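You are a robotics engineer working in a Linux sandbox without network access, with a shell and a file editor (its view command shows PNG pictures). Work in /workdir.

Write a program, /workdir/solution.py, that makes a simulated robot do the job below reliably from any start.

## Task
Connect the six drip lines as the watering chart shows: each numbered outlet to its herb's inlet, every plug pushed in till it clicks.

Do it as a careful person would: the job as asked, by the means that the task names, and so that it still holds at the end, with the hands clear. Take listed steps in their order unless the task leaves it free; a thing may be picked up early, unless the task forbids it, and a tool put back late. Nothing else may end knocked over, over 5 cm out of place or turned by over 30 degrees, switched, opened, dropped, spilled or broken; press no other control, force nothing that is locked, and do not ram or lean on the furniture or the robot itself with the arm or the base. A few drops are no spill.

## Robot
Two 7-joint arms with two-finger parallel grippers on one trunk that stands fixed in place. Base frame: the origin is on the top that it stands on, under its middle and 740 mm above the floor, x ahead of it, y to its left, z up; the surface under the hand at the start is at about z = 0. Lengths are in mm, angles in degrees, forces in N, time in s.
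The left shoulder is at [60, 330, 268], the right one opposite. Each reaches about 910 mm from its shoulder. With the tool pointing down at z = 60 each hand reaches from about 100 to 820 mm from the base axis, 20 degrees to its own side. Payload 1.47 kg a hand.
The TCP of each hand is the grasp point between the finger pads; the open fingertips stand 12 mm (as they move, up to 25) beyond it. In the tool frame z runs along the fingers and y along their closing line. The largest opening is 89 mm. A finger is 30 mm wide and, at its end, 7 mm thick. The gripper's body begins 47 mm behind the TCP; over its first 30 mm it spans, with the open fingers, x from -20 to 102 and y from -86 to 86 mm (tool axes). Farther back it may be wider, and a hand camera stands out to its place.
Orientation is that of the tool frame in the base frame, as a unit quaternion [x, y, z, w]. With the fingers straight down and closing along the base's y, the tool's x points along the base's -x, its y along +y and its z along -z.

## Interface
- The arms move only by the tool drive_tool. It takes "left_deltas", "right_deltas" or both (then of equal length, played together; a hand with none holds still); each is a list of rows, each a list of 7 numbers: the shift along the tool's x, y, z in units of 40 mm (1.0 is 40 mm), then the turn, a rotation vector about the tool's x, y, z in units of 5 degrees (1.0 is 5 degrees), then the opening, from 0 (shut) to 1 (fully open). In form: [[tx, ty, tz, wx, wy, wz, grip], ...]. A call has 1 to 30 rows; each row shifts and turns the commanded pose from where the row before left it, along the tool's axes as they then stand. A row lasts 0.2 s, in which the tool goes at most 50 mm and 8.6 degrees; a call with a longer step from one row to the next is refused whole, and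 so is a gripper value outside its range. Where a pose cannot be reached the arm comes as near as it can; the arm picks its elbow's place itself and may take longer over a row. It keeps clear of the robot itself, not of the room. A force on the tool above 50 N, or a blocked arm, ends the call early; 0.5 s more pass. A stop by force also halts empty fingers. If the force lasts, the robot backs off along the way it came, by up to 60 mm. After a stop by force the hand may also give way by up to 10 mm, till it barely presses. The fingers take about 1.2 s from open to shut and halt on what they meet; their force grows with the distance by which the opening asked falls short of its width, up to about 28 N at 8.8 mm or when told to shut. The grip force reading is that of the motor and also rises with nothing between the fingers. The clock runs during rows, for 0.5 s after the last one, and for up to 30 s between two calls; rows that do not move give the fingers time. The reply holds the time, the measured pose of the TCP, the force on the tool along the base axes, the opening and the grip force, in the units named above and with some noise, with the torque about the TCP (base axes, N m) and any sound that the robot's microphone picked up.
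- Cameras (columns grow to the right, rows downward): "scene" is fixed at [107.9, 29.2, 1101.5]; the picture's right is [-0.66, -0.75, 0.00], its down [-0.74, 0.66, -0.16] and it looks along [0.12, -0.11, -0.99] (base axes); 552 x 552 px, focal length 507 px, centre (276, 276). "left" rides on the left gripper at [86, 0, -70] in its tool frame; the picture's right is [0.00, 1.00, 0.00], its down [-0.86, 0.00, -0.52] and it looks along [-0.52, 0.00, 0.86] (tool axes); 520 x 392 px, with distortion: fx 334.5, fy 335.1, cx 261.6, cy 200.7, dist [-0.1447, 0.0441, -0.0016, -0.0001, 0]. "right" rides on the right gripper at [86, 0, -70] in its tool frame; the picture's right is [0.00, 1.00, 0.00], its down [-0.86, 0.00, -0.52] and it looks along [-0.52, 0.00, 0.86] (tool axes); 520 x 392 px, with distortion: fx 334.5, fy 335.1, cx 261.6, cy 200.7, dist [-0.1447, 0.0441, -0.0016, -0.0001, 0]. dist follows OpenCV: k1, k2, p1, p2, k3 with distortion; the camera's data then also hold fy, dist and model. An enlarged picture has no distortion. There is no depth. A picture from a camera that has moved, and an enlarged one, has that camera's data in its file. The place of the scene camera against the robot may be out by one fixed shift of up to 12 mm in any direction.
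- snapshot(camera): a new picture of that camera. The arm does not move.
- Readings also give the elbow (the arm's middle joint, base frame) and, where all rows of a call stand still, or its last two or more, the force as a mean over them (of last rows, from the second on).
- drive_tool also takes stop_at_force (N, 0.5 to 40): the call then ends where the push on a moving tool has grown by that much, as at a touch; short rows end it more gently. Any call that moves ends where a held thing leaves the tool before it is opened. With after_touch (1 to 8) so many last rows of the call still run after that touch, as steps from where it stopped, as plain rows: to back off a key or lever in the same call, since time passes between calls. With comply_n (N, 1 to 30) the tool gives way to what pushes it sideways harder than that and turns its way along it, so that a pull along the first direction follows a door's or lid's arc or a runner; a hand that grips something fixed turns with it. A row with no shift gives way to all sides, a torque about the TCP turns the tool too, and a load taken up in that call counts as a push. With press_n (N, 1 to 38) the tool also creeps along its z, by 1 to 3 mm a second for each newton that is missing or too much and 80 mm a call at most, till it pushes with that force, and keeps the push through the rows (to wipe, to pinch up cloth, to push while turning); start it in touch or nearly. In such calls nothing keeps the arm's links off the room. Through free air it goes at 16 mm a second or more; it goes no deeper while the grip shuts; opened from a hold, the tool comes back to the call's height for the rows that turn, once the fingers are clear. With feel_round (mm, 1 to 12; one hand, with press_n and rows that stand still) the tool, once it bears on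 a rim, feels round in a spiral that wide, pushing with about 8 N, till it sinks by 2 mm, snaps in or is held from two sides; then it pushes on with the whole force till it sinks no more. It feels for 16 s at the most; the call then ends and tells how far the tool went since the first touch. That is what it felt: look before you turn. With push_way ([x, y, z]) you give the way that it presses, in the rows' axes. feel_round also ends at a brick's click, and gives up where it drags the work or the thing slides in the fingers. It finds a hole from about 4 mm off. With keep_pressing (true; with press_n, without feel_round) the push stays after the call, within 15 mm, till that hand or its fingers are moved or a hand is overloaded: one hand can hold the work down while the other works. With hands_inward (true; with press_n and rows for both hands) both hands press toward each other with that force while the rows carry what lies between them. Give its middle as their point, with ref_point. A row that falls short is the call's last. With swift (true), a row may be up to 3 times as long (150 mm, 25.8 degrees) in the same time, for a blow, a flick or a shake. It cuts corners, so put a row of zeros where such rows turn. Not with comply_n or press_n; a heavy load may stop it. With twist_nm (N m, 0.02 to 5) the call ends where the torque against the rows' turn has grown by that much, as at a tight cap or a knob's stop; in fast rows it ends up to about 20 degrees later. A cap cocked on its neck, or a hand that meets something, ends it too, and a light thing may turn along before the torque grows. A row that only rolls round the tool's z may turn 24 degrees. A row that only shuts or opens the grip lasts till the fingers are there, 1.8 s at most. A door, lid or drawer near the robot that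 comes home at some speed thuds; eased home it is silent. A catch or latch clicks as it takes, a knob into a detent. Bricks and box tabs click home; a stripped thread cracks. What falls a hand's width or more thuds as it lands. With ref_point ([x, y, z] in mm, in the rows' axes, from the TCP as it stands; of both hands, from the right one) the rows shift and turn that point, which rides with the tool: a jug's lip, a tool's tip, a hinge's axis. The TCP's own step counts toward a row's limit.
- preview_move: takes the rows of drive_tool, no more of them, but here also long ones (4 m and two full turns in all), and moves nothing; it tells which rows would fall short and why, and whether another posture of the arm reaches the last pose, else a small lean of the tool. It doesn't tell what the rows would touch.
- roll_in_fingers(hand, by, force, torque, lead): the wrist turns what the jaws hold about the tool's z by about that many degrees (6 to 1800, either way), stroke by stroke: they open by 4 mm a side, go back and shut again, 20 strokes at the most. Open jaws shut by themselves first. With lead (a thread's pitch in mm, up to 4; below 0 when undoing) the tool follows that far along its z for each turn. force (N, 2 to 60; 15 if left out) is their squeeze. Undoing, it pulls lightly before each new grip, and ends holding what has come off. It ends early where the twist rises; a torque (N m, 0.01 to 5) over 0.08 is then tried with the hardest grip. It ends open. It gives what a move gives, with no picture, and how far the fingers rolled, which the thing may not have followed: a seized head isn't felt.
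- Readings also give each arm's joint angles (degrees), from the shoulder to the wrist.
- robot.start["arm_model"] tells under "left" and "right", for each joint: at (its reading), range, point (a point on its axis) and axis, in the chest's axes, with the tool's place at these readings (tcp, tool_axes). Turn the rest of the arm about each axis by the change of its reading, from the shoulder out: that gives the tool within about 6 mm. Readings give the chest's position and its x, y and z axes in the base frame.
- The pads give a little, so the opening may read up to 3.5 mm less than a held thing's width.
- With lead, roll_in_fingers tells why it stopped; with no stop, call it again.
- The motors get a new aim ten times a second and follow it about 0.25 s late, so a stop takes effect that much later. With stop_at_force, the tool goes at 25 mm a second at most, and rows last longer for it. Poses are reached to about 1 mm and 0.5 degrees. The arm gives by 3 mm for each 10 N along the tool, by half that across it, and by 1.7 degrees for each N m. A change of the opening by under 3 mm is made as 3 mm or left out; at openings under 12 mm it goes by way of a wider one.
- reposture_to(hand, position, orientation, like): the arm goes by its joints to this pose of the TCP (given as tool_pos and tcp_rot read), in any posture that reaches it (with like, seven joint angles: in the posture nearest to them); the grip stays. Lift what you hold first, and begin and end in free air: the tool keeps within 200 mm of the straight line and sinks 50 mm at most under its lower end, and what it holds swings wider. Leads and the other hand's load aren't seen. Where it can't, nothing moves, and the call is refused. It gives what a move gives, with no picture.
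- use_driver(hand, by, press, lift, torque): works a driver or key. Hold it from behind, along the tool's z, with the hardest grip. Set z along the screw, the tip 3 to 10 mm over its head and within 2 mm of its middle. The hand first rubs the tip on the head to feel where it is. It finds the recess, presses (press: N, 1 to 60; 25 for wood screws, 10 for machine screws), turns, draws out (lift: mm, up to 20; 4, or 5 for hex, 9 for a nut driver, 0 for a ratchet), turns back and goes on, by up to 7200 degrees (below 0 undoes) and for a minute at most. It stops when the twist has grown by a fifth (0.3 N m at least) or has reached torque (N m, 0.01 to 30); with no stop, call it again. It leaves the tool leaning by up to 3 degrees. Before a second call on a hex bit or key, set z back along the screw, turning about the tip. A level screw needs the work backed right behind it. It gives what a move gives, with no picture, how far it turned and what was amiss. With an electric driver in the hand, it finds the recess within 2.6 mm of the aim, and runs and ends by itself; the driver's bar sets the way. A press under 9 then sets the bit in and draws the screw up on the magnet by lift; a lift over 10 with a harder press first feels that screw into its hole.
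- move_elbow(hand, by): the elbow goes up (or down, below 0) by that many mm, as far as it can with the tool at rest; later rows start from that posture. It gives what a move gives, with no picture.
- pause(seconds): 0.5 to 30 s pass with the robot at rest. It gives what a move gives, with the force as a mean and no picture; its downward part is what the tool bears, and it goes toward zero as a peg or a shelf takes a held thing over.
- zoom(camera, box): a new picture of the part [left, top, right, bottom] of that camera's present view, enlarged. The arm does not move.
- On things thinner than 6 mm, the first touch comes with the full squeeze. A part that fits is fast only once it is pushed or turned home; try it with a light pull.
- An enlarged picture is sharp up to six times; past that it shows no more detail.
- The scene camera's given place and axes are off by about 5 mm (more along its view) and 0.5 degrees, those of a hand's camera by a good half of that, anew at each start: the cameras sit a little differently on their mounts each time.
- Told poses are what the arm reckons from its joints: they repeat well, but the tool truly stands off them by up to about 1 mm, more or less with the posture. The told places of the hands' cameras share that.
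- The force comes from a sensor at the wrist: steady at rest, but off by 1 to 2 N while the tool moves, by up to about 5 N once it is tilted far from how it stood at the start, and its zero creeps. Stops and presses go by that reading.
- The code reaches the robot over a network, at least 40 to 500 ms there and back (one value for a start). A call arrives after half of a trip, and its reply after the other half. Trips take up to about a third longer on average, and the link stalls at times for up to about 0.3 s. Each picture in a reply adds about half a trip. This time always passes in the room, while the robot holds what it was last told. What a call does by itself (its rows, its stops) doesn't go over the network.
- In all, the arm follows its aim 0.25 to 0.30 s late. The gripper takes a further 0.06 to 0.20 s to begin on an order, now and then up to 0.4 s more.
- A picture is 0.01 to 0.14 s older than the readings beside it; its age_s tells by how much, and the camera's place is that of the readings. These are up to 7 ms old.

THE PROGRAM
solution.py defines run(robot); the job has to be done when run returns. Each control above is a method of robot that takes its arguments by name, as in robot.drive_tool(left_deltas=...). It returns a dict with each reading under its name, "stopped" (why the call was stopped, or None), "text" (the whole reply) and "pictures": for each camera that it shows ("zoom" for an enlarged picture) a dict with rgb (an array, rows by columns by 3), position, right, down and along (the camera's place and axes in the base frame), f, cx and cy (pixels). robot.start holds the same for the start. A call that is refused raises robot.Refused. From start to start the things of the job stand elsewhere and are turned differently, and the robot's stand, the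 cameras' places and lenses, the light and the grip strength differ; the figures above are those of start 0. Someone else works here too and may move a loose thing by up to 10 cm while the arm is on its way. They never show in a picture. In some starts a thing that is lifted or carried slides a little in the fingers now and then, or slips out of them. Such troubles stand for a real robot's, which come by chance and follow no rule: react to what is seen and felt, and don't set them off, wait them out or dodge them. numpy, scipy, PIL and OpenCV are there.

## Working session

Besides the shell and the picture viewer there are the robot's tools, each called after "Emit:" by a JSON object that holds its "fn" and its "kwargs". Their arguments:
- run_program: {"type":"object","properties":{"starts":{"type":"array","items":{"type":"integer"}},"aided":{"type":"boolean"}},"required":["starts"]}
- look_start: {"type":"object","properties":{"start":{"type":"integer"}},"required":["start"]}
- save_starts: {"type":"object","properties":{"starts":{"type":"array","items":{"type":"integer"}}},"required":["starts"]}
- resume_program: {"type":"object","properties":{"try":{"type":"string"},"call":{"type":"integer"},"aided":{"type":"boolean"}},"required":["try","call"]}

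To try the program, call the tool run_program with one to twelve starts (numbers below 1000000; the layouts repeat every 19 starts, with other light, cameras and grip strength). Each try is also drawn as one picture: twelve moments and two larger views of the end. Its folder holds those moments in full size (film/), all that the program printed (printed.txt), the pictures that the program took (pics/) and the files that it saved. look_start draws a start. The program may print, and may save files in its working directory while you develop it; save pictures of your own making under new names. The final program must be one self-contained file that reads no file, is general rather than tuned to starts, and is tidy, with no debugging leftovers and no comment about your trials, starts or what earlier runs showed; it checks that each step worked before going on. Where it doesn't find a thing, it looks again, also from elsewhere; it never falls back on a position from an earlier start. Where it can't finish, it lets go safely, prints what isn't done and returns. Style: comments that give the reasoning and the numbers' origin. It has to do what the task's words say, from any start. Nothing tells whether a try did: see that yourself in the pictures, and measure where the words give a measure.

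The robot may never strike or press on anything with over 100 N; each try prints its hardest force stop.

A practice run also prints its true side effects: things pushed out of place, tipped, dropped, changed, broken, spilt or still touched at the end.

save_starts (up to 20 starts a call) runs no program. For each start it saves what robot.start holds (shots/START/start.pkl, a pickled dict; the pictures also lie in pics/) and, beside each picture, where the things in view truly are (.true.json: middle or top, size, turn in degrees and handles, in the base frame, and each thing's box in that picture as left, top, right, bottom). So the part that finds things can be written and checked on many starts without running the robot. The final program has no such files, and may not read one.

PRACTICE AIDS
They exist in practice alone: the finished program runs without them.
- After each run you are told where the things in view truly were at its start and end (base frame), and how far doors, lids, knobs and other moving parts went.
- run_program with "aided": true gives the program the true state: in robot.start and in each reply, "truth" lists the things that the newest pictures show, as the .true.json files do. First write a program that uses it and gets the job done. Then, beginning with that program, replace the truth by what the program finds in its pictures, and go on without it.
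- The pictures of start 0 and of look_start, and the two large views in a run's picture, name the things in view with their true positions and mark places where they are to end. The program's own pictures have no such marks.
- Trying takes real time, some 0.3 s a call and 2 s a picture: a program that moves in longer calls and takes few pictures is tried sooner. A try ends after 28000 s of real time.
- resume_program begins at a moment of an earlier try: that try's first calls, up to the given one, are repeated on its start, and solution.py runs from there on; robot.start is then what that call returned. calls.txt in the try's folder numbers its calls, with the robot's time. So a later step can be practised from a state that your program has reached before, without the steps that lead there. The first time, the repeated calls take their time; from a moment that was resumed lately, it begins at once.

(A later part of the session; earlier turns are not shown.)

```bash
cd /workdir && cat src/g_work.py
```

```text
# ----------------------------------------------------------- handling one plug

@dataclass(frozen=True)
class Grip:
    """A way to take a plug: how far the hand is turned against it, and how far it leans back.

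    Only the plain one serves to plug in. The others get a plug away from a box, an arm's foot
    or a neighbour. Turned by a quarter, the fingers stand on the boot and the nose and take
    the body by its ends, so that they need no free ground at all.
    """
    turn: int = 0
    tilt: float = TILT

    @property
    def by_ends(self):
        return self.turn % 180 != 0

    @property
    def widths(self):
        """The least and the most that the body measures between the fingers."""
        return (2 * BODY_HALF, 2 * BODY_HALF) if self.by_ends else (14.0, 2 * BODY_RADIUS)

    def holds(self, hand):
        return self.widths[0] - 1.5 < hand.opening < self.widths[1] + 1.5

    def pose(self, centre, yaw, pitch=0.0, lean=0.0):
        """The tool pose with the body's middle there."""
        # From the heels to that middle the tips rise by 3 mm from the mat, or by 5 mm to the top of the boot.
        rise, below = (5, 5 - BOOT_RADIUS) if self.by_ends else (3, 6.7)
        heel = np.array([-rise / np.tan(np.radians(self.tilt)), 0, -below])
        axes = Rotation.from_euler("ZY", [yaw, -pitch], True).as_matrix() @ attitude(self.turn, self.tilt, lean)
        return centre - axes @ (HEEL - heel @ attitude(0, self.tilt)), axes

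    def soles(self, plug):
        """Points all over the ends of the open fingers as they stand at a plug."""
        position, axes = self.pose(plug.centre, plug.yaw)
        aside = np.outer([1, -1], (self.widths[1] + PLAY) / 2 + np.arange(1, 7)).ravel()
        return position + np.array(list(itertools.product(range(-14, 15, 2), aside, [FINGER_REACH]))) @ axes.T


PLAIN = Grip()
GRIPS = [*(Grip(turn, tilt) for turn in (0, 180) for tilt in (TILT, 16, 25)),
         *(Grip(turn, tilt) for turn in (90, -90) for tilt in (12, 25)),
         # A little askew, the hand can stand square to a box; the closing fingers turn the plug.
         *(Grip(turn, 12) for turn in (80, 100, -80, -100))]


def is_clear(pose, face, plants=23):
    """Whether the hand keeps off the sockets' face, the plugs in it, and the plants so much farther back."""
    x, _, z = (pose[0] + HAND_CORNERS @ pose[1].T - face).T
    # The boxes end 70 mm above the sockets. Only the fingertips fit between seated plugs.
    return bool((x < np.select([z > 70, (z < 20) & (HAND_CORNERS[:, 2] < 0)], [plants, -45], -1)).all())


def has_room(pose, socket):
    """Whether the hand is clear before that socket. No plants grow on the outlets' box."""
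    return is_clear(pose, socket.centre, 50) if socket.is_outlet else is_clear(pose, socket.centre)


def raised(pose, by):
    return pose[0] + by * UP, pose[1]


def look_pose(hand, point, yaw):
    """The camera nearly above a point and clear of the fingers, so that the ground on both sides shows."""
    return hand.pose_for_eye(point - 60 * heading(yaw) + 170 * UP, attitude(yaw, 3))


def examine(hand, plug, overview, front):
    """Find a plug again from close by, as it may lie up on other lines or have been moved: (plug, view)."""
    view = hand.zoom(plug.centre, 60)
    found = []
    for z in LYING + np.arange(0, 50, 10):
        expected = overview.onto(plug.centre, z)
        for seen in Plan([view], expected - 70, expected + 70, z, front).plugs(plug.colour):
            off = np.linalg.norm(seen.centre - expected)
            if off < 30:
                found.append((seen.clarity - off / 200 - z / 400, seen))
    if not found:
        raise Setback(f"the {plug.colour} plug is not where it was seen")
    return fit_plug([view], max(found, key=lambda entry: entry[0])[1], [2, 2, 3, 5, 6, 12]), view


def reach_down(hand, pose):
    """Set the open fingers firmly down at a pose. False if they first had to roll a line out of their way."""
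    hand.move(raised(pose, 18), step=10, stop_at_force=8)
    # The moving arm's own sway can pass for a touch, so an early stop gets a second go.
    for _ in range(2):
        hand.drive(raised(pose, -3), step=2.5, stop_at_force=4)
        print('   down', hand.position - pose[0], hand.force, bool(hand.link.state['stopped']))  #DBG
        early = hand.position[2] - pose[0][2]
        if early < 2.5:
            break
    if early > 12:
        raise Setback("the fingers came down on a plug")
    # About 6 N, or a plug that rolls as it is squeezed would lift the hand off itself.
    hand.shift(-2 * UP)
    if early >= 2.5:
        opening = hand.asked
        hand.set_opening(opening + 28)
        hand.shift(20 * UP)
        hand.asked = opening
    return early < 2.5


def pick(hand, grip, plug, views, onward):
    """Take a plug by its body, to go on through those poses. Gives the plug as it was last seen."""
    # Close to an arm's foot the hand has to lean away from it.
    for lean in np.sign(heading(plug.yaw + grip.turn)[1]) * np.array([0, 3, 6]):
        pose = grip.pose(plug.centre, plug.yaw, 0, lean)
        if hand.reaches(pose, raised(pose, CARRY), *onward):
            break
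    else:
        raise Setback(f"the {hand.name} arm cannot take the {plug.colour} plug where it has to go")
    for _ in range(1 if grip.by_ends else 3):
        # A second, lower view gives the height: the plug may be lying on another line.
        hand.move(raised(pose, 32), stop_at_force=8)
        plug = fit_plug([*views, hand.zoom(plug.centre, 28)], plug, [2, 2, 3 if views else 0.7, 3, 5, 12])
        print('pick', plug.centre, 'yaw %.1f pitch %.1f roll %.1f clarity %.2f lean %d' % (plug.yaw, plug.pitch, plug.roll, plug.clarity, lean), hand.joints, TRUE(hand, plug))  #DBG
        if plug.clarity < 1.6:
            raise Setback(f"the {plug.colour} plug does not show clearly")
        pose = grip.pose(plug.centre, plug.yaw, np.clip(plug.pitch, -20 if grip == PLAIN else -8, 8), lean)
        if reach_down(hand, pose):
            break
        views = []                 # the plug may have been stirred since
    else:
        raise Setback(f"the fingers find no room at the {plug.colour} plug")
    hand.set_opening(0)
    print('shut', hand.opening, hand.force, hand.position[2], hand.link.state['stopped'])  #DBG
    if not grip.holds(hand):
        raise Setback(f"the fingers missed the {plug.colour} plug")
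    return plug


def lay_down(hand, pose, height):
    """Put a plug down with the tool at that pose, or on the way there if its line holds it back."""
    here, axes = hand.pose
    # The hand rises at a slant, to get out from under what may hang above the plug.
    aloft = at_height(here + 0.3 * (pose[0] - here), max(here[2], pose[0][2] + height)), axes
    hand.drive(raised(hand.pose, 5), aloft, *hand.sweep(aloft, raised(pose, height)), step=10, stop_at_force=5)
    hand.drive((at_height(hand.position, pose[0][2]), hand.axes), step=4, stop_at_force=4)
    print('laid', hand.position - pose[0], hand.opening)  #DBG
    let_go(hand)


def let_go(hand):
    """Open just enough to pass the neighbours, and rise clear."""
    hand.set_opening(max(hand.opening, 2 * BODY_RADIUS) + PLAY if hand.asked < 10 else hand.asked)
    hand.shift(-50 * hand.axes[:, 2], step=15)


class Hold:
    """A plug in the plain grip."""

    def __init__(self, hand, plug):
        self.hand, self.pose, self.width = hand, hand.pose, hand.opening
        position, axes = self.pose
        # Closing, the pads centre the plug and turn it along themselves.
        flatten = np.eye(3) - np.outer(axes[:, 1], axes[:, 1])
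        self.seen = replace(plug, centre=position + flatten @ (plug.centre - position),
                            axis=unit(flatten @ plug.axis))

    @property
    def plug(self):
        return self.seen.carried(self.pose, self.hand.pose)

    def check(self):
        if not PLAIN.holds(self.hand):
            raise Setback(f"the {self.seen.colour} plug has slipped out of the fingers")

    def facing(self, socket, depth):
        """The tool pose with the plug level and its nose so deep in a socket (below 0: before it)."""
        position, axes = self.pose
        along, tip = self.seen.axis @ axes, (self.seen.tip - position) @ axes
        yaw, tilt = socket.yaw - np.degrees(np.arcsin(along[1])), np.degrees(np.arctan2(along[2], -along[0]))
        # If need be, the hand leans back a little more; the plug then swivels in the pads as it goes in.
        for extra in range(0, 11, 2):
            wanted = attitude(yaw, tilt + extra)
            if has_room((socket.centre + NOSE * socket.axis - wanted @ tip, wanted), socket):
                break
        return socket.centre + depth * socket.axis - wanted @ tip, wanted

    def before(self, socket):
        """The pose at carrying height from which a socket is approached."""
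        return raised(self.facing(socket, NOSE - STAGING), CARRY - socket.centre[2])

    def carry(self, *poses, **options):
        self.hand.move(*poses, step=20, turn=6, **options)
        self.check()

    def measure(self, view):
        """See how the plug lies in the fingers by now. Gives how far its tip is from where it was thought."""
        before = self.plug
        # The opening tells the roll but for its sign; the pads give by 0.25 mm.
        roll = np.degrees(np.arccos(np.clip((self.hand.opening + 0.25) / (2 * BODY_RADIUS), 0.866, 1)))
        guess = replace(before, roll=30.0 if roll > 20 else 0.0)
        # One picture leaves the distance open. So the height is taken to be what it was,
        # unless the plug has rolled on a pad, which changes the opening.
        ahead, up = (1, 2) if abs(self.hand.opening - self.width) > 1 else (3, 0.35)
        self.seen = fit_plug([view], guess, [ahead, 0.4, up, 1, 5, 5])
        self.pose, self.width = self.hand.pose, self.hand.opening
        p = self.seen; print('in hand', p.centre - before.centre, 'tip', p.tip - before.tip, 'yaw %.1f pitch %.1f roll %.1f clarity %.2f opening %.1f' % (p.yaw - before.yaw, p.pitch - before.pitch, p.roll, p.clarity, self.hand.opening), TRUE(self.hand, p))  #DBG
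        return np.linalg.norm(self.seen.tip - before.tip)

    def depth(self, socket):
        return float((self.plug.tip - socket.centre) @ socket.axis)

    def ease(self, rest):
        """Give way till the hand feels about that force, so that nothing springs as the fingers open."""
        for _ in range(3):
            load = self.hand.force - rest
            if np.linalg.norm(load) < 5:
                break
            self.hand.shift(load * GIVE, step=5)

    def correct(self, farther):
        """A touch has shown the plug to be so much farther forward: move it along the camera's line of sight."""
        sight = self.seen.tip - self.pose[0] - self.pose[1] @ self.hand.camera.eye
        self.seen = replace(self.seen, centre=self.seen.centre + sight * farther / (sight @ self.seen.axis))
        print('corrected %.1f' % farther)  #DBG

    def push_home(self, socket, rest):
        """Push harder step by step till the plug clicks, or till it bears on something too early."""
        hand, axis = self.hand, socket.axis
        axes = self.facing(socket, 0)[1]
        for _ in range(18):
            load, depth = hand.force - rest, self.depth(socket)
            push = -load @ axis
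            print('   push %.1f' % depth, load, turn_between(axes, hand.axes), self.plug.tip - socket.centre)  #DBG
            # The plug may slide back through the fingers, which brings the hand up to the boxes.
            if "snap" in hand.link.sounds or push > HARDEST_PUSH or not has_room((hand.position - axis, axes), socket):
                break
            if push > 10 and depth < CATCH - 2.5:
                self.correct((CATCH if depth > 2.5 else 0) - depth)
                break
            # Under load the arm bends sideways too; steer so that the push stays straight.
            if not hand.drive((hand.position + 2.5 * axis + (load + push * axis) * GIVE, axes), step=2):
                break
        return "snap" in hand.link.sounds

    def aim(self, socket):
        """Hold the plug just before the socket, and find both in one picture: the camera's errors then cancel."""
        hand = self.hand
        for _ in range(3):
            # From above, so that a line before the socket is laid down and not pushed into it.
            position, axes = self.facing(socket, -STAND_OFF)
            self.carry((at_height(position, hand.position[2]), axes), (position, axes))
            view = hand.zoom([self.plug.centre - BODY_HALF * socket.axis, socket.centre], 13)
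            hole, clarity = fit_ring([view], socket.centre, socket.axis, 0.8)
            print('ring', hole - socket.centre, 'clarity %.2f' % clarity, hand.joints)  #DBG
            if clarity > 1.4 and np.linalg.norm(hole - socket.centre) < 12:
                socket.centre = hole
            if self.measure(view) < 2.5:
                break
        if self.seen.clarity < 1.2 or not has_room(self.facing(socket, NOSE), socket):
            raise Setback(f"the {self.seen.colour} plug sits badly in the fingers")

    def insert(self, socket, by_feel):
        """Push the plug in. True if it clicked; if not, it is drawn back."""
        hand, axis = self.hand, socket.axis
        self.aim(socket)
        rest = hand.force
        hand.link.sounds = hand.link.sounds.replace("snap", "")
        self.carry(self.facing(socket, -6))
        hand.drive(self.facing(socket, 5), step=2, stop_at_force=10)
        print('entered %.1f' % self.depth(socket), self.plug.tip - socket.centre, hand.force, bool(hand.link.state['stopped']))  #DBG
        if by_feel:
            hand.drive(rest=2, press_n=10, feel_round=4, push_way=(axis @ hand.axes).tolist())
            print('felt %.1f' % self.depth(socket), self.plug.tip - socket.centre, hand.force, hand.link.state['stopped'])  #DBG
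        clicked = self.push_home(socket, rest)
        # A light push is left, since a pull of 5 N may undo the plug.
        self.ease(rest - 3 * axis)
        print('clicked', clicked, 'depth %.1f' % self.depth(socket), self.plug.tip - socket.centre, hand.force - rest)  #DBG
        if not clicked:
            hand.shift(-(STAND_OFF + self.depth(socket)) * axis, step=4)
        return clicked


def is_seated(socket, view):
    """Whether the picture shows the socket's plug with its body against the face."""
    plug = fit_plug([view], Plug(socket.colour, socket.seat, socket.axis), [2.5, 1.2, 1.2, 1, 1, 12])
    print('seated?', socket.name, socket.colour, plug.centre - socket.seat, 'clarity %.2f' % plug.clarity)  #DBG
    return plug.clarity > 1.5 and abs((plug.centre - socket.seat) @ socket.axis) < NOSE / 2
```

```bash
cd /workdir && cat src/h_job.py
```

```text
# --------------------------------------------------------------- the whole job

@dataclass
class Step:
    plug: Plug
    socket: Socket
    action: str                    # "connect"; or first "shift" the plug or "pull" its line to a better place
    grip: Grip = PLAIN
    hand: Hand = None
    folded: bool = False


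class Job:
    def __init__(self, robot):
        self.link = Link(robot)
        self.hands = {1: Hand(self.link, "left"), -1: Hand(self.link, "right")}
        self.sockets = []
        self.middle = np.zeros(3)  # of the outlets
        self.plans = {}            # the newest plan of each side
        self.loose = {1: [], -1: []}
        self.tried = []            # all steps so far

    def park(self, hand):
        """Have a hand wait off to its side, and farther out if the rig stands toward that side."""
        position, axes = hand.parking
        hand.travel((position + max(hand.side * self.middle[1], 0) * heading(90 * hand.side), axes))

    def use(self, side, opening=FULL_OPENING, folded=False):
        """A hand that is ready to work. One arm works at a time."""
        self.park(self.hands[-side])
        hand = self.hands[side]
        hand.asked = opening
        hand.settle(folded)
        return hand

    def side_of(self, point):
        return 1 if point[1] > self.middle[1] else -1

    def off_middle(self, point):
        return abs(point[1] - self.middle[1])

    # ---- looking

    def survey(self, stagger):
        """Find the sockets along the whole front, and read from the chart which belong together."""
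        views = []
        for side in (-1, 1):
            hand = self.use(side)
            hand.mount_error = np.zeros(3)
            own = []
            # 155 mm apart, so that each socket is in two pictures at least. The outer
            # views turn outward with the arm, which spares the last joint.
            for y in (535, 380, 225, 70):
                aim = np.array([440 + stagger, side * (y - stagger), 230])
                yaw = side * max(side * yaw_of(aim - hand.foot) + 5, 0)
                hand.travel(hand.pose_for_eye(aim - 200 * heading(yaw), attitude(yaw, 22)))
                own.append((hand.snapshot(), hand.axes))
            hand.mount_error = mount_error(hand.camera, [view for view, _ in own])
            print('mount', hand.mount_error)  #DBG
            for view, axes in own:
                view.eye += axes @ hand.mount_error
                views.append(view)
        sockets = make_sockets(find_rings(views), views)
        if not any(socket.is_outlet for socket in sockets):
            raise Setback("no outlets were found")
        self.middle = np.mean([socket.centre for socket in sockets if socket.is_outlet], 0)
        # The chart stands on the back of the outlets' box.
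        hand.travel(hand.pose_for_eye(self.middle + [-250, stagger, 330], attitude(0, 40)))
        pair_sockets(sockets, read_chart(hand.snapshot(), self.middle + [95, 0, 55]), views)
        self.sockets = sockets
        for s in sockets: print(s.name, s.centre, '%.1f' % yaw_of(s.axis), s.partner.name)  #DBG

    def look_over(self, side, again=False):
        """Find the loose plugs on one side of the outlets. Looking again, from elsewhere, adds to them."""
        hand = self.use(side)
        # The camera looks straight down between the open fingers, and is clear of its own arm.
        centre = at_height(self.middle + [-160, side * 280, 0], LYING)
        eye = centre + ([-50, -side * 90, 440] if again else [10, 0, 480])
        hand.travel(hand.pose_for_eye(eye, attitude(90 * side, -22 if again else -31, -7 * side * again)))
        corners = np.array([[i, j, 0] for i in (160, -160) for j in (150, -150)])
        views = [hand.zoom(centre + [0, y, 0] + corners) for y in (-145, 145)]
        plan = self.plans[side] = Plan(views, centre - [190, 310, 0], centre + [190, 310, 0], LYING, self.middle[0])
        found = [plug for colour in COLOURS for plug in plan.plugs(colour) if self.is_loose(plug, plan)]
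        if again:
            found += [old for old in self.loose[side] if not any(old.is_near(plug, 15) for plug in found)]
        self.loose[side] = found
        print('loose', side, ' '.join('%s(%d,%d|%d %.2f %d)' % (p.colour[0], p.centre[0], p.centre[1], p.yaw, p.clarity, plan.obstacle(PLAIN.soles(p), p, found)) for p in self.loose[side]))  #DBG
        PLANS.append((len(self.link.robot.log) - 1, side, plan.corner, cv2.imencode('.jpg', np.uint8(np.clip(plan.rgb * plan.seen[..., None], 0, 255)))[1]))  #DBG

    def is_loose(self, plug, plan):
        """Not a plug that sits in its socket, nor a part of the robot's white feet."""
        return (not any(s.colour == plug.colour and np.linalg.norm(plan.view.onto(s.seat, plan.z) - plug.centre) < 22
                        for s in self.sockets)
                and all(np.linalg.norm(plug.centre - hand.foot) > 75 for hand in self.hands.values())
                and plug.centre[0] < self.middle[0] - 3)

    def inspect(self):
        """Look at every plug that was put in, and strike off those that are not home any more."""
        for i in range(0, len(self.sockets), 3):
            group = [socket for socket in self.sockets[i:i + 3] if socket.colour]
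            if group:
                seats = np.array([socket.seat for socket in group])
                hand = self.use(self.side_of(seats[0]))
                hand.travel(hand.pose_for_eye(seats.mean(0) + [-140, 0, 175], attitude(0, TILT)))
                view = hand.zoom(seats, 35)
                for socket in group:
                    if not is_seated(socket, view):
                        socket.colour = None

    # ---- choosing

    def namesakes(self, plug):
        return [other for other in self.loose[1] + self.loose[-1]
                if other.colour == plug.colour and not other.is_near(plug, 30)]

    def sockets_for(self, plug):
        """The sockets that this plug may go to, each with a cost that sets the order of the work.

        A line that is carried back over one that lies on it hooks round it and
        may not reach. So all first ends go to outlets, beginning with the line
        next to the rig, and then the second ends to inlets, from the middle out.
        The lines lie staggered: the ends that stick out go first, which bares
        the others. A left end takes the left socket of its pair, so that no
        line has to be turned round.
        """
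        used = [socket for socket in self.sockets if socket.colour == plug.colour]
        if used:
            return [(180 + self.off_middle(s.partner.centre) / 2, s.partner) for s in used if not s.partner.colour]
        side, outer = self.side_of(plug.centre), True
        other = max(self.namesakes(plug), key=lambda p: p.clarity, default=None)
        if other:
            side = np.sign(plug.centre[1] - other.centre[1])
            outer = side == self.side_of((plug.centre + other.centre) / 2)
        order = (self.middle[0] - plug.centre[0]) / 1.5 + 50 * (not outer)
        return [(order + 90 * (not s.is_outlet) - side * (s.centre[1] - self.middle[1]) / 50, s)
                for s in self.sockets
                if not s.colour and not s.partner.colour and side * (s.centre[1] - s.partner.centre[1]) > 0]

    def arms_for(self, start, goal, margin=4):
        """The ways to carry something from one tool pose to another, as (effort, hand, folded), easiest first."""
        if not is_clear(start, self.middle - margin * heading(0)):
            return []
        ways = []
        for hand, folded in itertools.product(self.hands.values(), (False, True)):
            # A wrist is folded only near its foot. It then stands 130 mm out beyond
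            # the hand, where the tallest plant must not be.
            if folded and (np.linalg.norm(hand.arm_line(start)) > 330 or start[0][0] > self.middle[0] - 130):
                continue
            effort = hand.effort(start, goal, folded)
            if effort < np.inf:
                ways.append((effort, hand, folded))
        return sorted(ways, key=lambda way: way[0])

    def tried_on(self, plug):
        """The steps that were of no use, since this plug still lies where it lay."""
        return [step for step in self.tried if step.plug.is_near(plug, 12)]

    def steps_for(self, plug, socket, side):
        """What could be done with a plug, as (cost, step). What has been of no use costs more each time."""
        plan, tried = self.plans[side], self.tried_on(plug)
        covered = plan.cover(plug, NOSE + 2 * BODY_HALF + BOOT) > NOSE + 3
        options = [(22, Step(plug, socket, "pull"))]
        for action, grip in [("connect", PLAIN), *(("shift", grip) for grip in GRIPS)]:
            start, goal = grip.pose(plug.centre, plug.yaw), PLAIN.pose(socket.seat, socket.yaw)
            # A line under a finger can be rolled away, a plug cannot.
            obstacle = plan.obstacle(grip.soles(plug), plug, self.loose[side])
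            cost = 25 * covered + np.interp(obstacle, [0, 2 * LINE_RADIUS, 14], [0, 5, 35])
            if action == "shift":
                goal, cost = start, cost + 12 + grip.tilt / 9 + 2 * (grip.turn % 90 != 0)
            options += [(cost + effort / 10, Step(plug, socket, action, grip, hand, folded))
                        for effort, hand, folded in self.arms_for(start, goal, -2 if grip.by_ends else 4)]
        # A line has two plugs: one that is less clear than two others is hardly real.
        clearer = (sum(other.clarity > plug.clarity for other in self.namesakes(plug))
                   + sum(s.colour == plug.colour for s in self.sockets))
        doubt = 300 * max(0.7 - plug.clarity, 0) + 400 * (clearer >= 2) + 3 * len(tried) ** 2
        for cost, step in options:
            alike = [old for old in tried if (old.action, old.grip.by_ends) == (step.action, step.grip.by_ends)]
            same = [old for old in alike if old.grip.turn == step.grip.turn]
            same += [old for old in same if (old.grip, old.hand, old.folded) == (step.grip, step.hand, step.folded)]
            yield cost + doubt + 10 * len(alike) + 3 * len(same), step

    def steps_to_clear(self, plug, side):
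        """What could be done ahead of its turn with a plug that is in the way, as (cost, step)."""
        moved = sum(step.plug.colour == plug.colour and step.action != "connect" for step in self.tried)
        for _, socket in sorted(self.sockets_for(plug), key=lambda option: option[0])[:1]:
            for cost, step in self.steps_for(plug, socket, side):
                # A line to an outer inlet would lie across the ends that have yet to be carried inward.
                if step.action != "connect" or self.off_middle(socket.centre) < TANGLE + 40:
                    yield cost + 5 * moved ** 2, step

    def best_step(self):
        options = []
        for side, plugs in self.loose.items():
            for plug in plugs:
                burden = self.plans[side].burden(plug, plugs)
                if burden: print('   burden', burden.colour, 'on', plug.colour, side)  #DBG
                for order, socket in self.sockets_for(plug):
                    options += [(order + 45 * bool(burden) + cost, step)
                                for cost, step in self.steps_for(plug, socket, side)]
                    if burden:
                        options += [(order + cost, step) for cost, step in self.steps_to_clear(burden, side)]
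                # A plug that has got among the loops is fetched out before more lines bury it.
                if self.off_middle(plug.centre) < TANGLE:
                    options += self.steps_to_clear(plug, side)
        return min(options, key=lambda option: option[0])[1] if options else None

    def choose(self):
        """The best next step, by a fresh look at both sides, and by a second one while a plug is missing."""
        first = self.side_of(self.tried[-1].plug.centre) if self.tried else 1
        for again in (False, True):
            for side in (-first, first) if again else (first, -first):
                self.look_over(side, again)
            known = [socket.colour for socket in self.sockets]
            known += [plug.colour for plug in self.loose[1] + self.loose[-1] if plug.clarity > 0.65]
            if all(known.count(colour) >= 2 for colour in COLOURS):
                break
        return self.best_step()

    def free_spot(self, step, pulled=None):
        """A near place where the plug would lie with room round it, and from where an arm can plug it in."""
        plug = step.plug
        side = self.side_of(plug.centre if step.socket.is_outlet else step.socket.centre)
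        plan, own_plan = self.plans[side], self.plan_of(plug)
        spots = plan.points[::6, ::6][plan.seen[::6, ::6]]
        x, y, _ = (spots - self.middle).T
        spots = spots[(x > -235) & (x < -80) & (np.abs(y) > TANGLE + 40) & (np.abs(y) < 480)]
        shifts = (spots - plug.centre) * [1, 1, 0]
        lengths = np.linalg.norm(shifts, axis=1)
        cost = (lengths / 100) ** 2 + (lengths < 35) + np.linalg.norm(spots - step.socket.centre, axis=1) / 300
        cost += 30 * plan.share(plan.others(plug.colour), spots, plug.axis, range(-44, 33, 4), range(-28, 29, 4))
        # The line will run about straight from a point well behind the plug. It should neither
        # cross the other loose ends nor be bowed, since then it springs back.
        root = own_plan.end_of(own_plan.follow(plug.colour, plug.centre, 240))
        line = root + (spots - root)[:, None] * np.linspace(0.15, 1, 80)[:, None]
        for colour in {other.colour for other in self.loose[side]} - {plug.colour}:
            cost += 2.5 * plan.at(plan.masks[colour].round(), line).max(1)
        cost += np.maximum(np.linalg.norm(plug.centre - root) - np.linalg.norm(spots - root, axis=1), 0) / 50
        # Toward the mat's middle line, since the plug springs part of the way back.
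        cost += ((spots[:, 0] - self.middle[0] + 155) / 65) ** 2
        if pulled is not None:
            cost += 2 * np.maximum(0.7 - unit(shifts) @ pulled, 0)
        goal = PLAIN.pose(step.socket.seat, step.socket.yaw)
        for spot in spots[np.argsort(cost)]:
            there = step.grip.pose(spot, plug.yaw)
            if step.hand and not (is_clear(there, self.middle - 10 * heading(0))
                                  and step.hand.effort(there, there, step.folded) < np.inf):
                continue
            # Let go, the plug swings as its line wills.
            if all(self.arms_for(PLAIN.pose(spot, plug.yaw + swing), goal) for swing in (0, 15, -15)):
                return spot
        raise Setback("there is no free place on the mat")

    def plan_of(self, plug):
        return self.plans[1 if plug in self.loose[1] else -1]

    # ---- doing

    def pull(self, step):
        """Take the line as near to its plug as the fingers fit, and bring the plug to a free place."""
        plug, plan = step.plug, self.plan_of(step.plug)

        def pinch(place, way):
            return at_height(place, MAT + FINGER_REACH), attitude(yaw_of(way))

        # Where pulling was of no use, a place farther along is taken.
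        least = 60 * sum(old.action == "pull" for old in self.tried_on(plug)[:-1])
        holds = [hold for hold in plan.holds_on_line(plug, plug.centre, 300)
                 if np.linalg.norm(hold[0] - plug.centre) > least % 240]
        for (place, way), facing in itertools.product(holds, (1, -1)):
            arms = self.arms_for(pinch(place, facing * way), pinch(place, facing * way))
            if arms:
                break
        else:
            raise Setback(f"the fingers fit nowhere round the {plug.colour} line")
        _, hand, folded = arms[0]
        self.use(hand.side, LINE_OPENING, folded).travel(look_pose(hand, place, yaw_of(facing * way)))
        close = Plan([hand.zoom(place, 55)], place - 60, place + 60, MAT + LINE_RADIUS, self.middle[0])
        holds = [(spot, along * np.sign(along @ way)) for spot, along in close.holds_on_line(plug, place, 30)]
        holds = [(spot, along) for spot, along in holds if is_clear(pinch(spot, facing * along), self.middle)]
        if not holds:
            raise Setback(f"the fingers do not fit round the {plug.colour} line")
        place, way = holds[0]
        if not any(reach_down(hand, pinch(place, facing * way)) for _ in range(2)):
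            raise Setback(f"the fingers find no room at the {plug.colour} line")
        hand.set_opening(LINE_RADIUS)
        print('pinched', place, hand.position, hand.opening)  #DBG
        if not LINE_RADIUS < hand.opening < 3.2 * LINE_RADIUS:
            raise Setback(f"the {plug.colour} line is not in the fingers")
        # A short end is stiff and goes where the hand goes; a long one can only be pulled.
        length = np.linalg.norm(place - plug.centre)
        shift = at_height(self.free_spot(step, -way if length > 65 else None) - plug.centre, 0)
        # The plug is first drawn out backward from under whatever lies across it.
        cover = plan.cover(plug, min(length, 65) + BODY_HALF + NOSE)
        start = hand.position
        drawn, goal = (start - way * (cover + 12 * (cover > 0)), hand.axes), (start + shift, hand.axes)
        print('shift', shift, 'length %.0f' % length, 'drawn', drawn[0] - hand.position)  #DBG
        if not hand.drive(raised(hand.pose, 8), raised(drawn, 8), raised(drawn, 35), raised(goal, 35),
                          raised(goal, 4), step=10, stop_at_force=5):
            # A taut line would stay caught on the fingers.
            hand.shift(20 * unit(start - hand.position), step=5, stop_at_force=10)
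        let_go(hand)

    def approach(self, step):
        """Bring the step's hand over its plug and look at that closely: (plug, view)."""
        plug, grip = step.plug, step.grip
        hand = self.use(step.hand.side, grip.widths[1] + PLAY, step.folded)
        above = look_pose(hand, plug.centre, plug.yaw)
        if step.action == "shift" or not is_clear(above, self.middle):
            above = raised(grip.pose(plug.centre, plug.yaw), 95)
        hand.travel(above)
        plug, view = examine(hand, plug, self.plan_of(plug).view, self.middle[0])
        print('close', plug.centre, 'yaw %.1f pitch %.1f roll %.1f clarity %.2f' % (plug.yaw, plug.pitch, plug.roll, plug.clarity), TRUE(hand, plug))  #DBG
        # At its ends the fingertips stand out less than the plug itself, so there they need no margin.
        if not is_clear(grip.pose(plug.centre, plug.yaw), self.middle + 2 * grip.by_ends * heading(0)):
            raise Setback(f"the {plug.colour} plug lies too close to the boxes")
        return plug, view

    def shift(self, step):
        """Take a plug that cannot be plugged in from where it lies, and lay it in a better place."""
        spot = self.free_spot(step)
        plug, view = self.approach(step)
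        goal = step.grip.pose(spot, plug.yaw)
        pick(step.hand, step.grip, plug, [view], [goal])
        lay_down(step.hand, goal, 25)

    def connect(self, step):
        hand, socket = step.hand, step.socket
        plug, view = self.approach(step)
        onward = [PLAIN.pose(at_height(socket.seat - STAGING * socket.axis, CARRY), socket.yaw),
                  PLAIN.pose(socket.centre, socket.yaw)]
        hold = Hold(hand, pick(hand, PLAIN, plug, [view], onward))
        origin = hand.pose
        # A line that is plugged in at its other end is not tugged: 5 N may pull a plug out. But where
        # it drags through other lines, each new try may pull a little harder.
        tries = sum(old.action == "connect" and old.socket is socket for old in self.tried)
        pull = (2 if socket.partner.colour else 5) + min(2 * tries, 10)
        try:
            # Backward first, or the nose may lift a line that hangs before it.
            hold.carry(raised(origin, 3), (origin[0] - 15 * heading(plug.yaw) + 8 * UP, origin[1]),
                       raised(origin, CARRY - hold.plug.centre[2]))
            hold.carry(*hand.sweep(hand.pose, hold.before(socket)), stop_at_force=pull)
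            if not any(hold.insert(socket, by_feel) for by_feel in (False, False, True)):
                raise Setback(f"the {plug.colour} plug did not click into {socket.name}")
        except Setback:
            # Back the way it came, which leaves the lines in their order; but not up onto another line.
            hold.check()
            if hold.depth(socket) > -40:
                hold.carry(hold.before(socket))
            lay_down(hand, origin if plug.centre[2] < LYING + 4 else PLAIN.pose(self.free_spot(step), plug.yaw), 50)
            raise
        socket.colour = plug.colour
        let_go(hand)
        if not is_seated(socket, hand.zoom(socket.seat, 30)):
            socket.colour = None
            raise Setback(f"the {plug.colour} plug did not stay in {socket.name}")

    def recover(self):
        """After a setback: hands open and up, whatever they were doing."""
        for hand in self.hands.values():
            if hand.position[2] < 70 or hand.asked < 10:
                let_go(hand)

    def work(self):
        for hand in self.hands.values():
            # The hands may start above the plants: up first, then back.
            x, y, z = hand.position
            hand.move((np.array([x, y, max(z, 300)]), hand.axes),
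                      (np.array([min(x, hand.foot[0] + LANE + 40), y, 320]), hand.axes))
        for stagger in (0, 25, -25):
            try:
                self.survey(stagger)
                break
            except Setback as setback:
                print(f"Looking again: {setback}.")
        for _ in range(6 * len(self.sockets)):
            try:
                if all(socket.colour for socket in self.sockets) or "pop" in self.link.sounds:
                    self.link.sounds = ""
                    self.inspect()
                    if all(socket.colour for socket in self.sockets):
                        return
                step = self.choose()
                if not step:
                    return
                print('STEP t=%.0f' % self.link.state['time'], step.action, step.plug.colour, step.plug.centre, (step.socket.name, step.hand and step.hand.name, step.folded), step.grip.turn, step.grip.tilt)  #DBG
                self.tried.append(step)
                {"connect": self.connect, "shift": self.shift, "pull": self.pull}[step.action](step)
            except Setback as setback:
                print(f"Trying again: {setback}.")
                self.recover()
                self.n = getattr(self, 'n', 0) + 1  #DBG
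                if self.n > MAXFAIL: return  #DBG


def run(robot):
    job = Job(robot)
    try:
        job.work()
        for hand in job.hands.values():
            job.park(hand)
    except Setback as setback:
        print(f"Stopped: {setback}.")
    empty = [socket.name for socket in job.sockets if not socket.colour]
    if not job.sockets:
        print("Not done: the sockets or the chart could not be made out, so no line is connected.")
    elif empty:
        print(f"Not done: no plug is in {', '.join(empty)}.")
    else:
        print("All six lines are connected as the chart shows.")
```

```bash
cd /workdir && cat dev/whatif.py dev/replay.py dev/rec.py dev/build.sh; cat src/d_fit.py src/e_rig.py
```

```text
# dev/whatif.py cols RUN:call,call ... : what the present planner would do at those STEPs
exec(open('/workdir/dev/replay.py').read())
import time
ims=[]; _p=print
for a in sys.argv[2:]:
    run,calls=a.split(':'); calls=sorted(map(int,calls.split(',')))
    for kind,job,i,_,l in replay(run):
        if kind=='step' and calls and i>=calls[0]:
            calls.pop(0); print=lambda *a:None; t=time.time(); s=job.best_step(); print=_p
            plan=job.plan_of(s.plug); im=np.ascontiguousarray(plan.rgb*plan.seen[...,None],np.float32); px=lambda q: tuple(int(v) for v in q[:2]-plan.corner)
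            cv2.circle(im,px(s.plug.centre),24,(255,0,255),1); spot=None
            if s.action!='connect':
                try: spot=job.free_spot(s); cv2.arrowedLine(im,px(s.plug.centre),px(spot),(0,255,255),1)
                except Setback as e: spot=e
            im=np.ascontiguousarray(np.transpose(im,(1,0,2))[::-1,::-1][15:365,:600])
            cv2.putText(im,f'{run} {i} {s.action} {s.plug.colour} {s.socket.name[:8]} {s.grip.turn} {s.folded}',(3,345),0,0.55,(255,0,255),1); ims.append(im)
            print(run,i,s.action,short(s.plug),spot,'%.1fs'%(time.time()-t))
            if not calls: break
save('a.png',grid(ims,int(sys.argv[1])))
# offline: rebuild the job's state at each STEP of a run. usage: for job,line,i in replay(run): ...
exec(open('/workdir/dev/lg.py').read())
import re, builtins
PLANS=[]
def nums(s): return np.array([float(v) for v in s.split()])
class Fake:
    Refused=Exception
    def __init__(s,L): s.L=L; s.start=L[0][2]; s.log=[0]
    def snapshot(s,camera):
        p=dict(s.L[0][2]['pictures'][camera]); p['rgb']=cv2.imdecode(p['rgb'],1); return {'pictures':{camera:p}}
def replay(run):
    L=getlog(run); T=open(glob.glob(f'/workdir/runs/{run}')[0]+'/printed.txt').read().split('\n')
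    job=Job(Fake(L)); mounts=[]; S={}; P={}
    for l in T:
        if m:=re.match(r'\[\d+\] mount \[(.*)\]',l): mounts.append(nums(m[1]))
        if m:=re.match(r'\[\d+\] (\w+let \d from the left) \[(.*)\] (\S+) (.*)',l):
            S[m[1]]=Socket(nums(m[2]),heading(float(m[3])),m[1],m[1][0]=='o'); P[m[1]]=m[4]
    for k in S: S[k].partner=S[P[k]]
    job.sockets=list(S.values()); job.middle=np.mean([s.centre for s in job.sockets if s.is_outlet],0)
    for n,l in enumerate(T):
        if m:=re.match(r'\[(\d+)\] loose (-?1)',l):
            i,side=int(m[1]),int(m[2]); name='left' if side>0 else 'right'
            R=Rotation.from_quat(state_before(L,i)[name+'_tcp_rot']).as_matrix()
            views=[View(pic(L[j]),R@mounts[-1 if side>0 else -2]) for j in (i-1,i)]
            c=at_height(job.middle+[-160,side*280,0],LYING)
            plan=job.plans[side]=Plan(views,c-[190,310,0],c+[190,310,0],LYING,job.middle[0])
            job.loose[side]=[p for col in COLOURS for p in plan.plugs(col) if job.is_loose(p,plan)]
            yield 'look',job,i,side,l
        if m:=re.match(r'\[\d+\] seated\? (.* left) (\w+)',l): S[m[1]].colour=m[2]
        if m:=re.match(r'\[(\d+)\] STEP',l): yield 'step',job,int(m[1]),T[n:],l
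def short(p): return '%s(%d,%d|%d %.2f)'%(p.colour[0],p.centre[0],p.centre[1],p.yaw,p.clarity)


# ---- development recorder
import pickle as _pk, traceback as _tb
_run = run
class _Rec:
    def __init__(s, r):
        s.r = r; s.start = r.start; s.Refused = r.Refused; s.log = [('start', {}, s._pack(r.start))]
    def _pack(s, rep):
        rep = dict(rep)
        rep['pictures'] = {k: dict(v, rgb=cv2.imencode('.png', np.asarray(v['rgb'], np.uint8))[1]) for k, v in rep.get('pictures', {}).items()}
        return rep
    def __getattr__(s, name):
        def f(**k):
            try: rep = getattr(s.r, name)(**k)
            except s.r.Refused as e:
                s.log.append((name, k, {'refused': str(e)})); raise
            s.log.append((name, k, s._pack(rep))); s.last = rep
            return rep
        return f
def run(robot):
    r = _Rec(robot)
    import builtins
    globals()['print'] = lambda *a: builtins.print(f'[{len(r.log)-1}]', *a)
    np.set_printoptions(precision=1, suppress=True, linewidth=200)
    try: _run(r)
    except Exception: _tb.print_exc(); print(_tb.format_exc())
    finally:
        _pk.dump(r.log, open('log.pkl', 'wb'))
        _pk.dump(PLANS, open('plans.pkl', 'wb'))
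        builtins.print(' ' * 2600)
PLANS = []
MAXFAIL = 12
def TRUE(hand, p):
    t = [t for t in hand.link.robot.last.get('truth', []) if t['name'] == p.colour + ' plug']
    t = min(t, key=lambda t: np.linalg.norm(t['centre'] - p.centre), default=None)
    return 'true %s tilt %s' % (t['centre'] - p.centre - p.axis, t.get('tilt')) if t and np.linalg.norm(t['centre'] - p.centre) < 60 else ''
cd /workdir && cat src/*.py dev/rec.py > solution.py && python3 dev/lint.py
# ------------------------------------------------- fitting shapes to pictures

def blur(image, sigma):
    return cv2.GaussianBlur(np.asarray(image, np.float32), (0, 0), sigma)


def search(score, start, spread, rounds=8, count=400):
    """Maximise a vectorised score by the cross-entropy method: (best, its score)."""
    rng = np.random.default_rng(0)
    best = np.array(start, float)
    tries = best + rng.standard_normal((3 * count, len(best))) * spread
    for _ in range(rounds):
        tries[0] = best
        scores = score(tries)
        elite = tries[np.argsort(-scores)[:count // 8]]
        best = elite[0]
        # Spread about the best try, not the mean, so the search does not close in too early.
        mix = rng.standard_normal((count, len(elite))) / np.sqrt(len(elite))
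        tries = elite[:len(elite) // 4].mean(0) + 0.9 * mix @ (elite - best)
    return best, float(scores.max())


def across(view, image, a, b, inside, gap, count=7):
    """Mean step of an image across the segments a-b, inner side minus outer, and their lengths in px."""
    t = ((np.arange(count) + 0.5) / count)[:, None]
    ua, ub = view.project(a), view.project(b)
    if view.dist.any():
        uv = view.project(a[..., None, :] + (b - a)[..., None, :] * t)
    else:
        uv = ua[..., None, :] + (ub - ua)[..., None, :] * t
    normal = unit(ub - ua)[..., ::-1] * [1, -1]
    normal *= np.sign((normal * (view.project(inside) - ua)).sum(-1, keepdims=True))
    offset = gap * normal[..., None, :]
    step = sample(image, uv + offset) - sample(image, uv - offset)
    return step.mean(2), np.linalg.norm(ub - ua, axis=-1)


def mount_error(camera, views):
    """How far the camera sits from its given place, in tool axes, judged by the open fingers.

    In the mean of several pictures the dark fingers stay and the background fades.
    """
    grey = np.mean([view.rgb.mean(2) for view in views], 0)
    edges = np.concatenate([FINGER_EDGES, FINGER_EDGES * [1, -1, 1]])
    inside = np.array([[4, 46 * np.sign(edge[0, 1]), -4] for edge in edges])
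    shift = np.zeros(3)
    for sigma, spread in ((2.5, 3.5), (0.8, 0.5)):
        image = blur(grey, sigma)

        def score(shifts):
            s = shifts[:, None]
            step, _ = across(camera, image, edges[:, 0] - s, edges[:, 1] - s, inside - s, sigma)
            return np.sqrt(np.maximum(-step, 0)).mean(1)

        shift, _ = search(score, shift, spread)
    return shift


# ------------------------------------------------------ sockets and the chart

@dataclass(eq=False)
class Socket:
    centre: np.ndarray
    axis: np.ndarray = None        # the way a plug goes in
    name: str = ""
    is_outlet: bool = False
    partner: "Socket" = None       # the socket that the chart joins it to
    colour: str = None             # of the plug that is in it

    @property
    def yaw(self):
        return yaw_of(self.axis)

    @property
    def seat(self):
        """The middle of a plug's body when it is home."""
        return self.centre - BODY_HALF * self.axis


def ring_response(rgb):
    """How much each place of a 1 mm grid looks like a brass ring around a dark hole."""
    light = rgb.mean(2)
    brass = blur((rgb[..., 1] - rgb[..., 2]) / (blur(light, 6) + 20), 0.7)

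    def around(image, radius):
        angles = np.radians(np.arange(0, 360, 30))
        return np.array([np.roll(image, (round(radius * np.sin(a)), round(radius * np.cos(a))), (0, 1))
                         for a in angles])

    # Two thirds of the way round, the ring has to be yellower than both its sides.
    ring = around(brass, (RING_INNER + RING_OUTER) / 2) - np.maximum(around(brass, RING_OUTER + 3), brass)
    return blur(np.sort(ring, 0)[3:8].mean(0), 0.7)


def find_rings(views):
    """The twelve places where at least two views agree on a ring, or fewer if some are missing."""
    depths = np.arange(150, 251, 3) + min(view.eye[0] for view in views)
    heights = np.arange(10, 90)
    ys = np.arange(-700, 700)
    volume = np.zeros((len(depths), len(heights), len(ys)), np.float32)
    for layer, x in zip(volume, depths):
        votes = np.zeros((len(views),) + layer.shape, np.float32)
        for vote, view in zip(votes, views):
            near = view.sees(np.stack(np.broadcast_arrays(x, ys, heights.mean()), -1))
            points = np.stack(np.broadcast_arrays(x, ys[near], heights[:, None]), -1)
            vote[:, near] = ring_response(view.colours(points)) * view.sees(points, 12)
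        layer[:] = np.sort(votes, 0)[-2]
    best, rings, strengths = volume.max(0), [], []
    for _ in range(13):
        row, column = np.unravel_index(best.argmax(), best.shape)
        rings.append(np.array([depths[volume[:, row, column].argmax()], ys[column], heights[row]], float))
        strengths.append(best[row, column])
        best[:, max(column - 20, 0):column + 21] = 0
    print('ring strengths', np.round(np.float64(strengths), 2).tolist())  #DBG
    return [ring for ring, s in zip(rings[:12], strengths) if s > max(1.2 * strengths[12], 0.03)]


def fit_ring(views, centre, axis, spread):
    """The middle of a socket from the edges of its ring and rim, and how clearly they show."""
    side = np.cross(UP, axis)
    angles = np.radians(np.arange(0, 360, 12))[:, None]
    circle = np.cos(angles) * side + np.sin(angles) * UP
    for gap, spread in ((1.0, spread), (0.4, 0.5)):
        images = []
        for view in views:
            px_per_mm = view.focal[0] / np.linalg.norm(centre - view.eye)
            rgb = blur(view.rgb, max(0.7 * gap * px_per_mm, 0.5))
            images.append((rgb[..., 1] - rgb[..., 2], rgb.mean(2)))

        def score(centres):
            total = 0
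            for view, (brass, light) in zip(views, images):
                def on(image, radius):
                    return sample(image, view.project(centres[:, None] + radius * circle))
                steps = [on(brass, RING_OUTER - gap) - on(brass, RING_OUTER + gap),
                         on(brass, RING_INNER + gap) - on(brass, RING_INNER - gap),
                         on(light, RIM) - (on(light, RIM - 1.2) + on(light, RIM + 1.2)) / 2]
                total = total + np.mean([np.arcsinh(step / 10).mean(1) for step in steps], 0)
            return total / len(views)

        centre, clarity = search(score, centre, spread)
    return centre, clarity


def make_sockets(rings, views):
    """Sockets from left to right. Those of one box share a face, whose normal they get."""
    sockets = []
    for ring in sorted(rings, key=lambda ring: -ring[1]):
        nearest = sorted(views, key=lambda view: view.aside(ring))[:3]
        centre, _ = fit_ring([v for v in nearest if v.sees(ring, 12)], ring, heading(0), 1.5)
        sockets.append(Socket(centre))
    for socket in sockets:
        # Outlets stand 35 mm apart, inlets 98 mm.
        gaps = sorted(np.linalg.norm(socket.centre - other.centre) for other in sockets)
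        socket.is_outlet = bool(gaps[1] < 60)
    for _, box in itertools.groupby(sockets, lambda socket: socket.is_outlet):
        box = list(box)
        x, y, _ = np.array([socket.centre for socket in box]).T
        slope = np.polyfit(y, x, 1)[0] if len(box) > 1 else 0.0
        for socket in box:
            socket.axis = unit([1.0, -slope, 0.0])
    return sockets


def blobs(mask, least):
    """Boxes (left, top, width, height, area) of the mask's parts, and the mask without smaller ones."""
    _, labels, stats, _ = cv2.connectedComponentsWithStats(mask.astype(np.uint8))
    keep = 1 + np.flatnonzero(stats[1:, 4] >= least)
    return stats[keep], np.isin(labels, keep)


def otsu(values):
    return cv2.threshold(np.clip(values, 0, 255).astype(np.uint8), 0, 255, cv2.THRESH_OTSU)[0]


def glyph(ink, mask):
    """A word or digit cut out and brought to one size, so that a dot product compares two."""
    if not len(rows):
        raise Setback("some writing could not be made out")
    cut = ink[rows.min():rows.max() + 1, columns.min():columns.max() + 1]
    small = blur(cv2.resize(cut, (96, 24), interpolation=cv2.INTER_AREA), 1.3)
    return unit((small - small.mean()).ravel())


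def without_rim(mask):
    """The mask without those parts that touch its border."""
    labels, _ = ndimage.label(mask)
    return mask & ~np.isin(labels, np.concatenate([labels[0], labels[-1], labels[:, 0], labels[:, -1]]))


def read_label(socket, views):
    """The white digit or word on the face above a socket, seen square on."""
    view = min(views, key=lambda view: view.aside(socket.centre))
    half = 17 if socket.is_outlet else 48          # half way to the next socket
    left, up = np.meshgrid(np.arange(half, -half, -0.4), np.arange(46, 9, -0.4))
    points = socket.centre + left[..., None] * np.cross(UP, socket.axis) + up[..., None] * UP
    ink = view.colours(points).min(2)
    return glyph(ink, without_rim(blobs(ink > otsu(ink), 60)[1]))


def read_chart(view, foot):
    """The chart's rows as (digit, word). A row is a dark tile with a digit, an arrow and a word."""
    # Seen square on; the board leans back by about 20 degrees.
    lean = np.array([np.sin(np.radians(20)), 0, np.cos(np.radians(20))])
    left, up = np.meshgrid(np.arange(220, -220, -0.6), np.arange(380, -50, -0.6))
    points = foot + left[..., None] * heading(90) + up[..., None] * lean
    grey = view.colours(points).mean(2)
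    paper = blur(cv2.morphologyEx(blur(grey, 1.5), cv2.MORPH_CLOSE, np.ones((91, 91))), 10)
    ink = 1 - grey / paper
    marks, dark = blobs(ink > 0.33, 60)
    x, y, w, h, area = marks.T
    # Tiles measure about 40 by 33 mm and stand in one column.
    tiles = marks[(w > 50) & (w < 90) & (h > 42) & (h < 80) & (area > 0.6 * w * h)]
    tiles = [t for t in tiles if (np.abs(tiles[:, 0] - t[0]) < 30).sum() >= 4]
    if len(tiles) != 6:
        raise Setback("the chart's six rows were not found")
    rows = []
    for left, top, width, height, _ in sorted(tiles, key=lambda tile: tile[1]):
        tile = np.s_[top + 2:top + height - 2, left + 2:left + width - 2]
        digit = glyph(-ink[tile], without_rim(blobs(~dark[tile], 60)[1]))
        in_row = (x > left + width) & (np.abs(y + h / 2 - top - height / 2) < height / 4) & (h < height)
        row = marks[in_row & (h > height / 6)]
        row = row[np.argsort(row[:, 0])]
        if len(row) < 2:
            raise Setback("a row of the chart could not be read")
        # The word follows the arrow and ends at the first gap wider than those between letters.
        gaps = row[2:, 0] - row[1:-1, 0] - row[1:-1, 2]
        letters = row[1:2 + int(np.argmax(np.append(gaps > height / 3, True)))]
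        mask = np.zeros_like(dark)
        for lx, ly, lw, lh, _ in letters:
            mask[ly:ly + lh, lx:lx + lw] = True
        rows.append((digit, glyph(ink, mask)))
    return rows


def pair_sockets(sockets, rows, views):
    """Join outlets to inlets by matching the chart's writing to the labels above the sockets."""
    chosen = []
    for column, is_outlet in enumerate((True, False)):
        group = [socket for socket in sockets if socket.is_outlet == is_outlet]
        if len(group) != len(rows):
            raise Setback("six outlets and six inlets were not found")
        likeness = np.array([row[column] for row in rows]) @ np.array([read_label(s, views) for s in group]).T
        order = linear_sum_assignment(-likeness)[1]
        print('likeness', np.round(likeness[np.arange(6), order], 2).tolist(), 'next', np.round(np.sort(likeness, 1)[:, -2], 2).tolist(), order)  #DBG
        if (likeness.argmax(1) != order).any():
            raise Setback("the chart's writing does not match the labels clearly")
        for i, socket in enumerate(group):
            socket.name = f"{'outlet' if is_outlet else 'inlet'} {i + 1} from the left"
        chosen.append([group[i] for i in order])
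    for outlet, inlet in zip(*chosen):
        outlet.partner, inlet.partner = inlet, outlet
```

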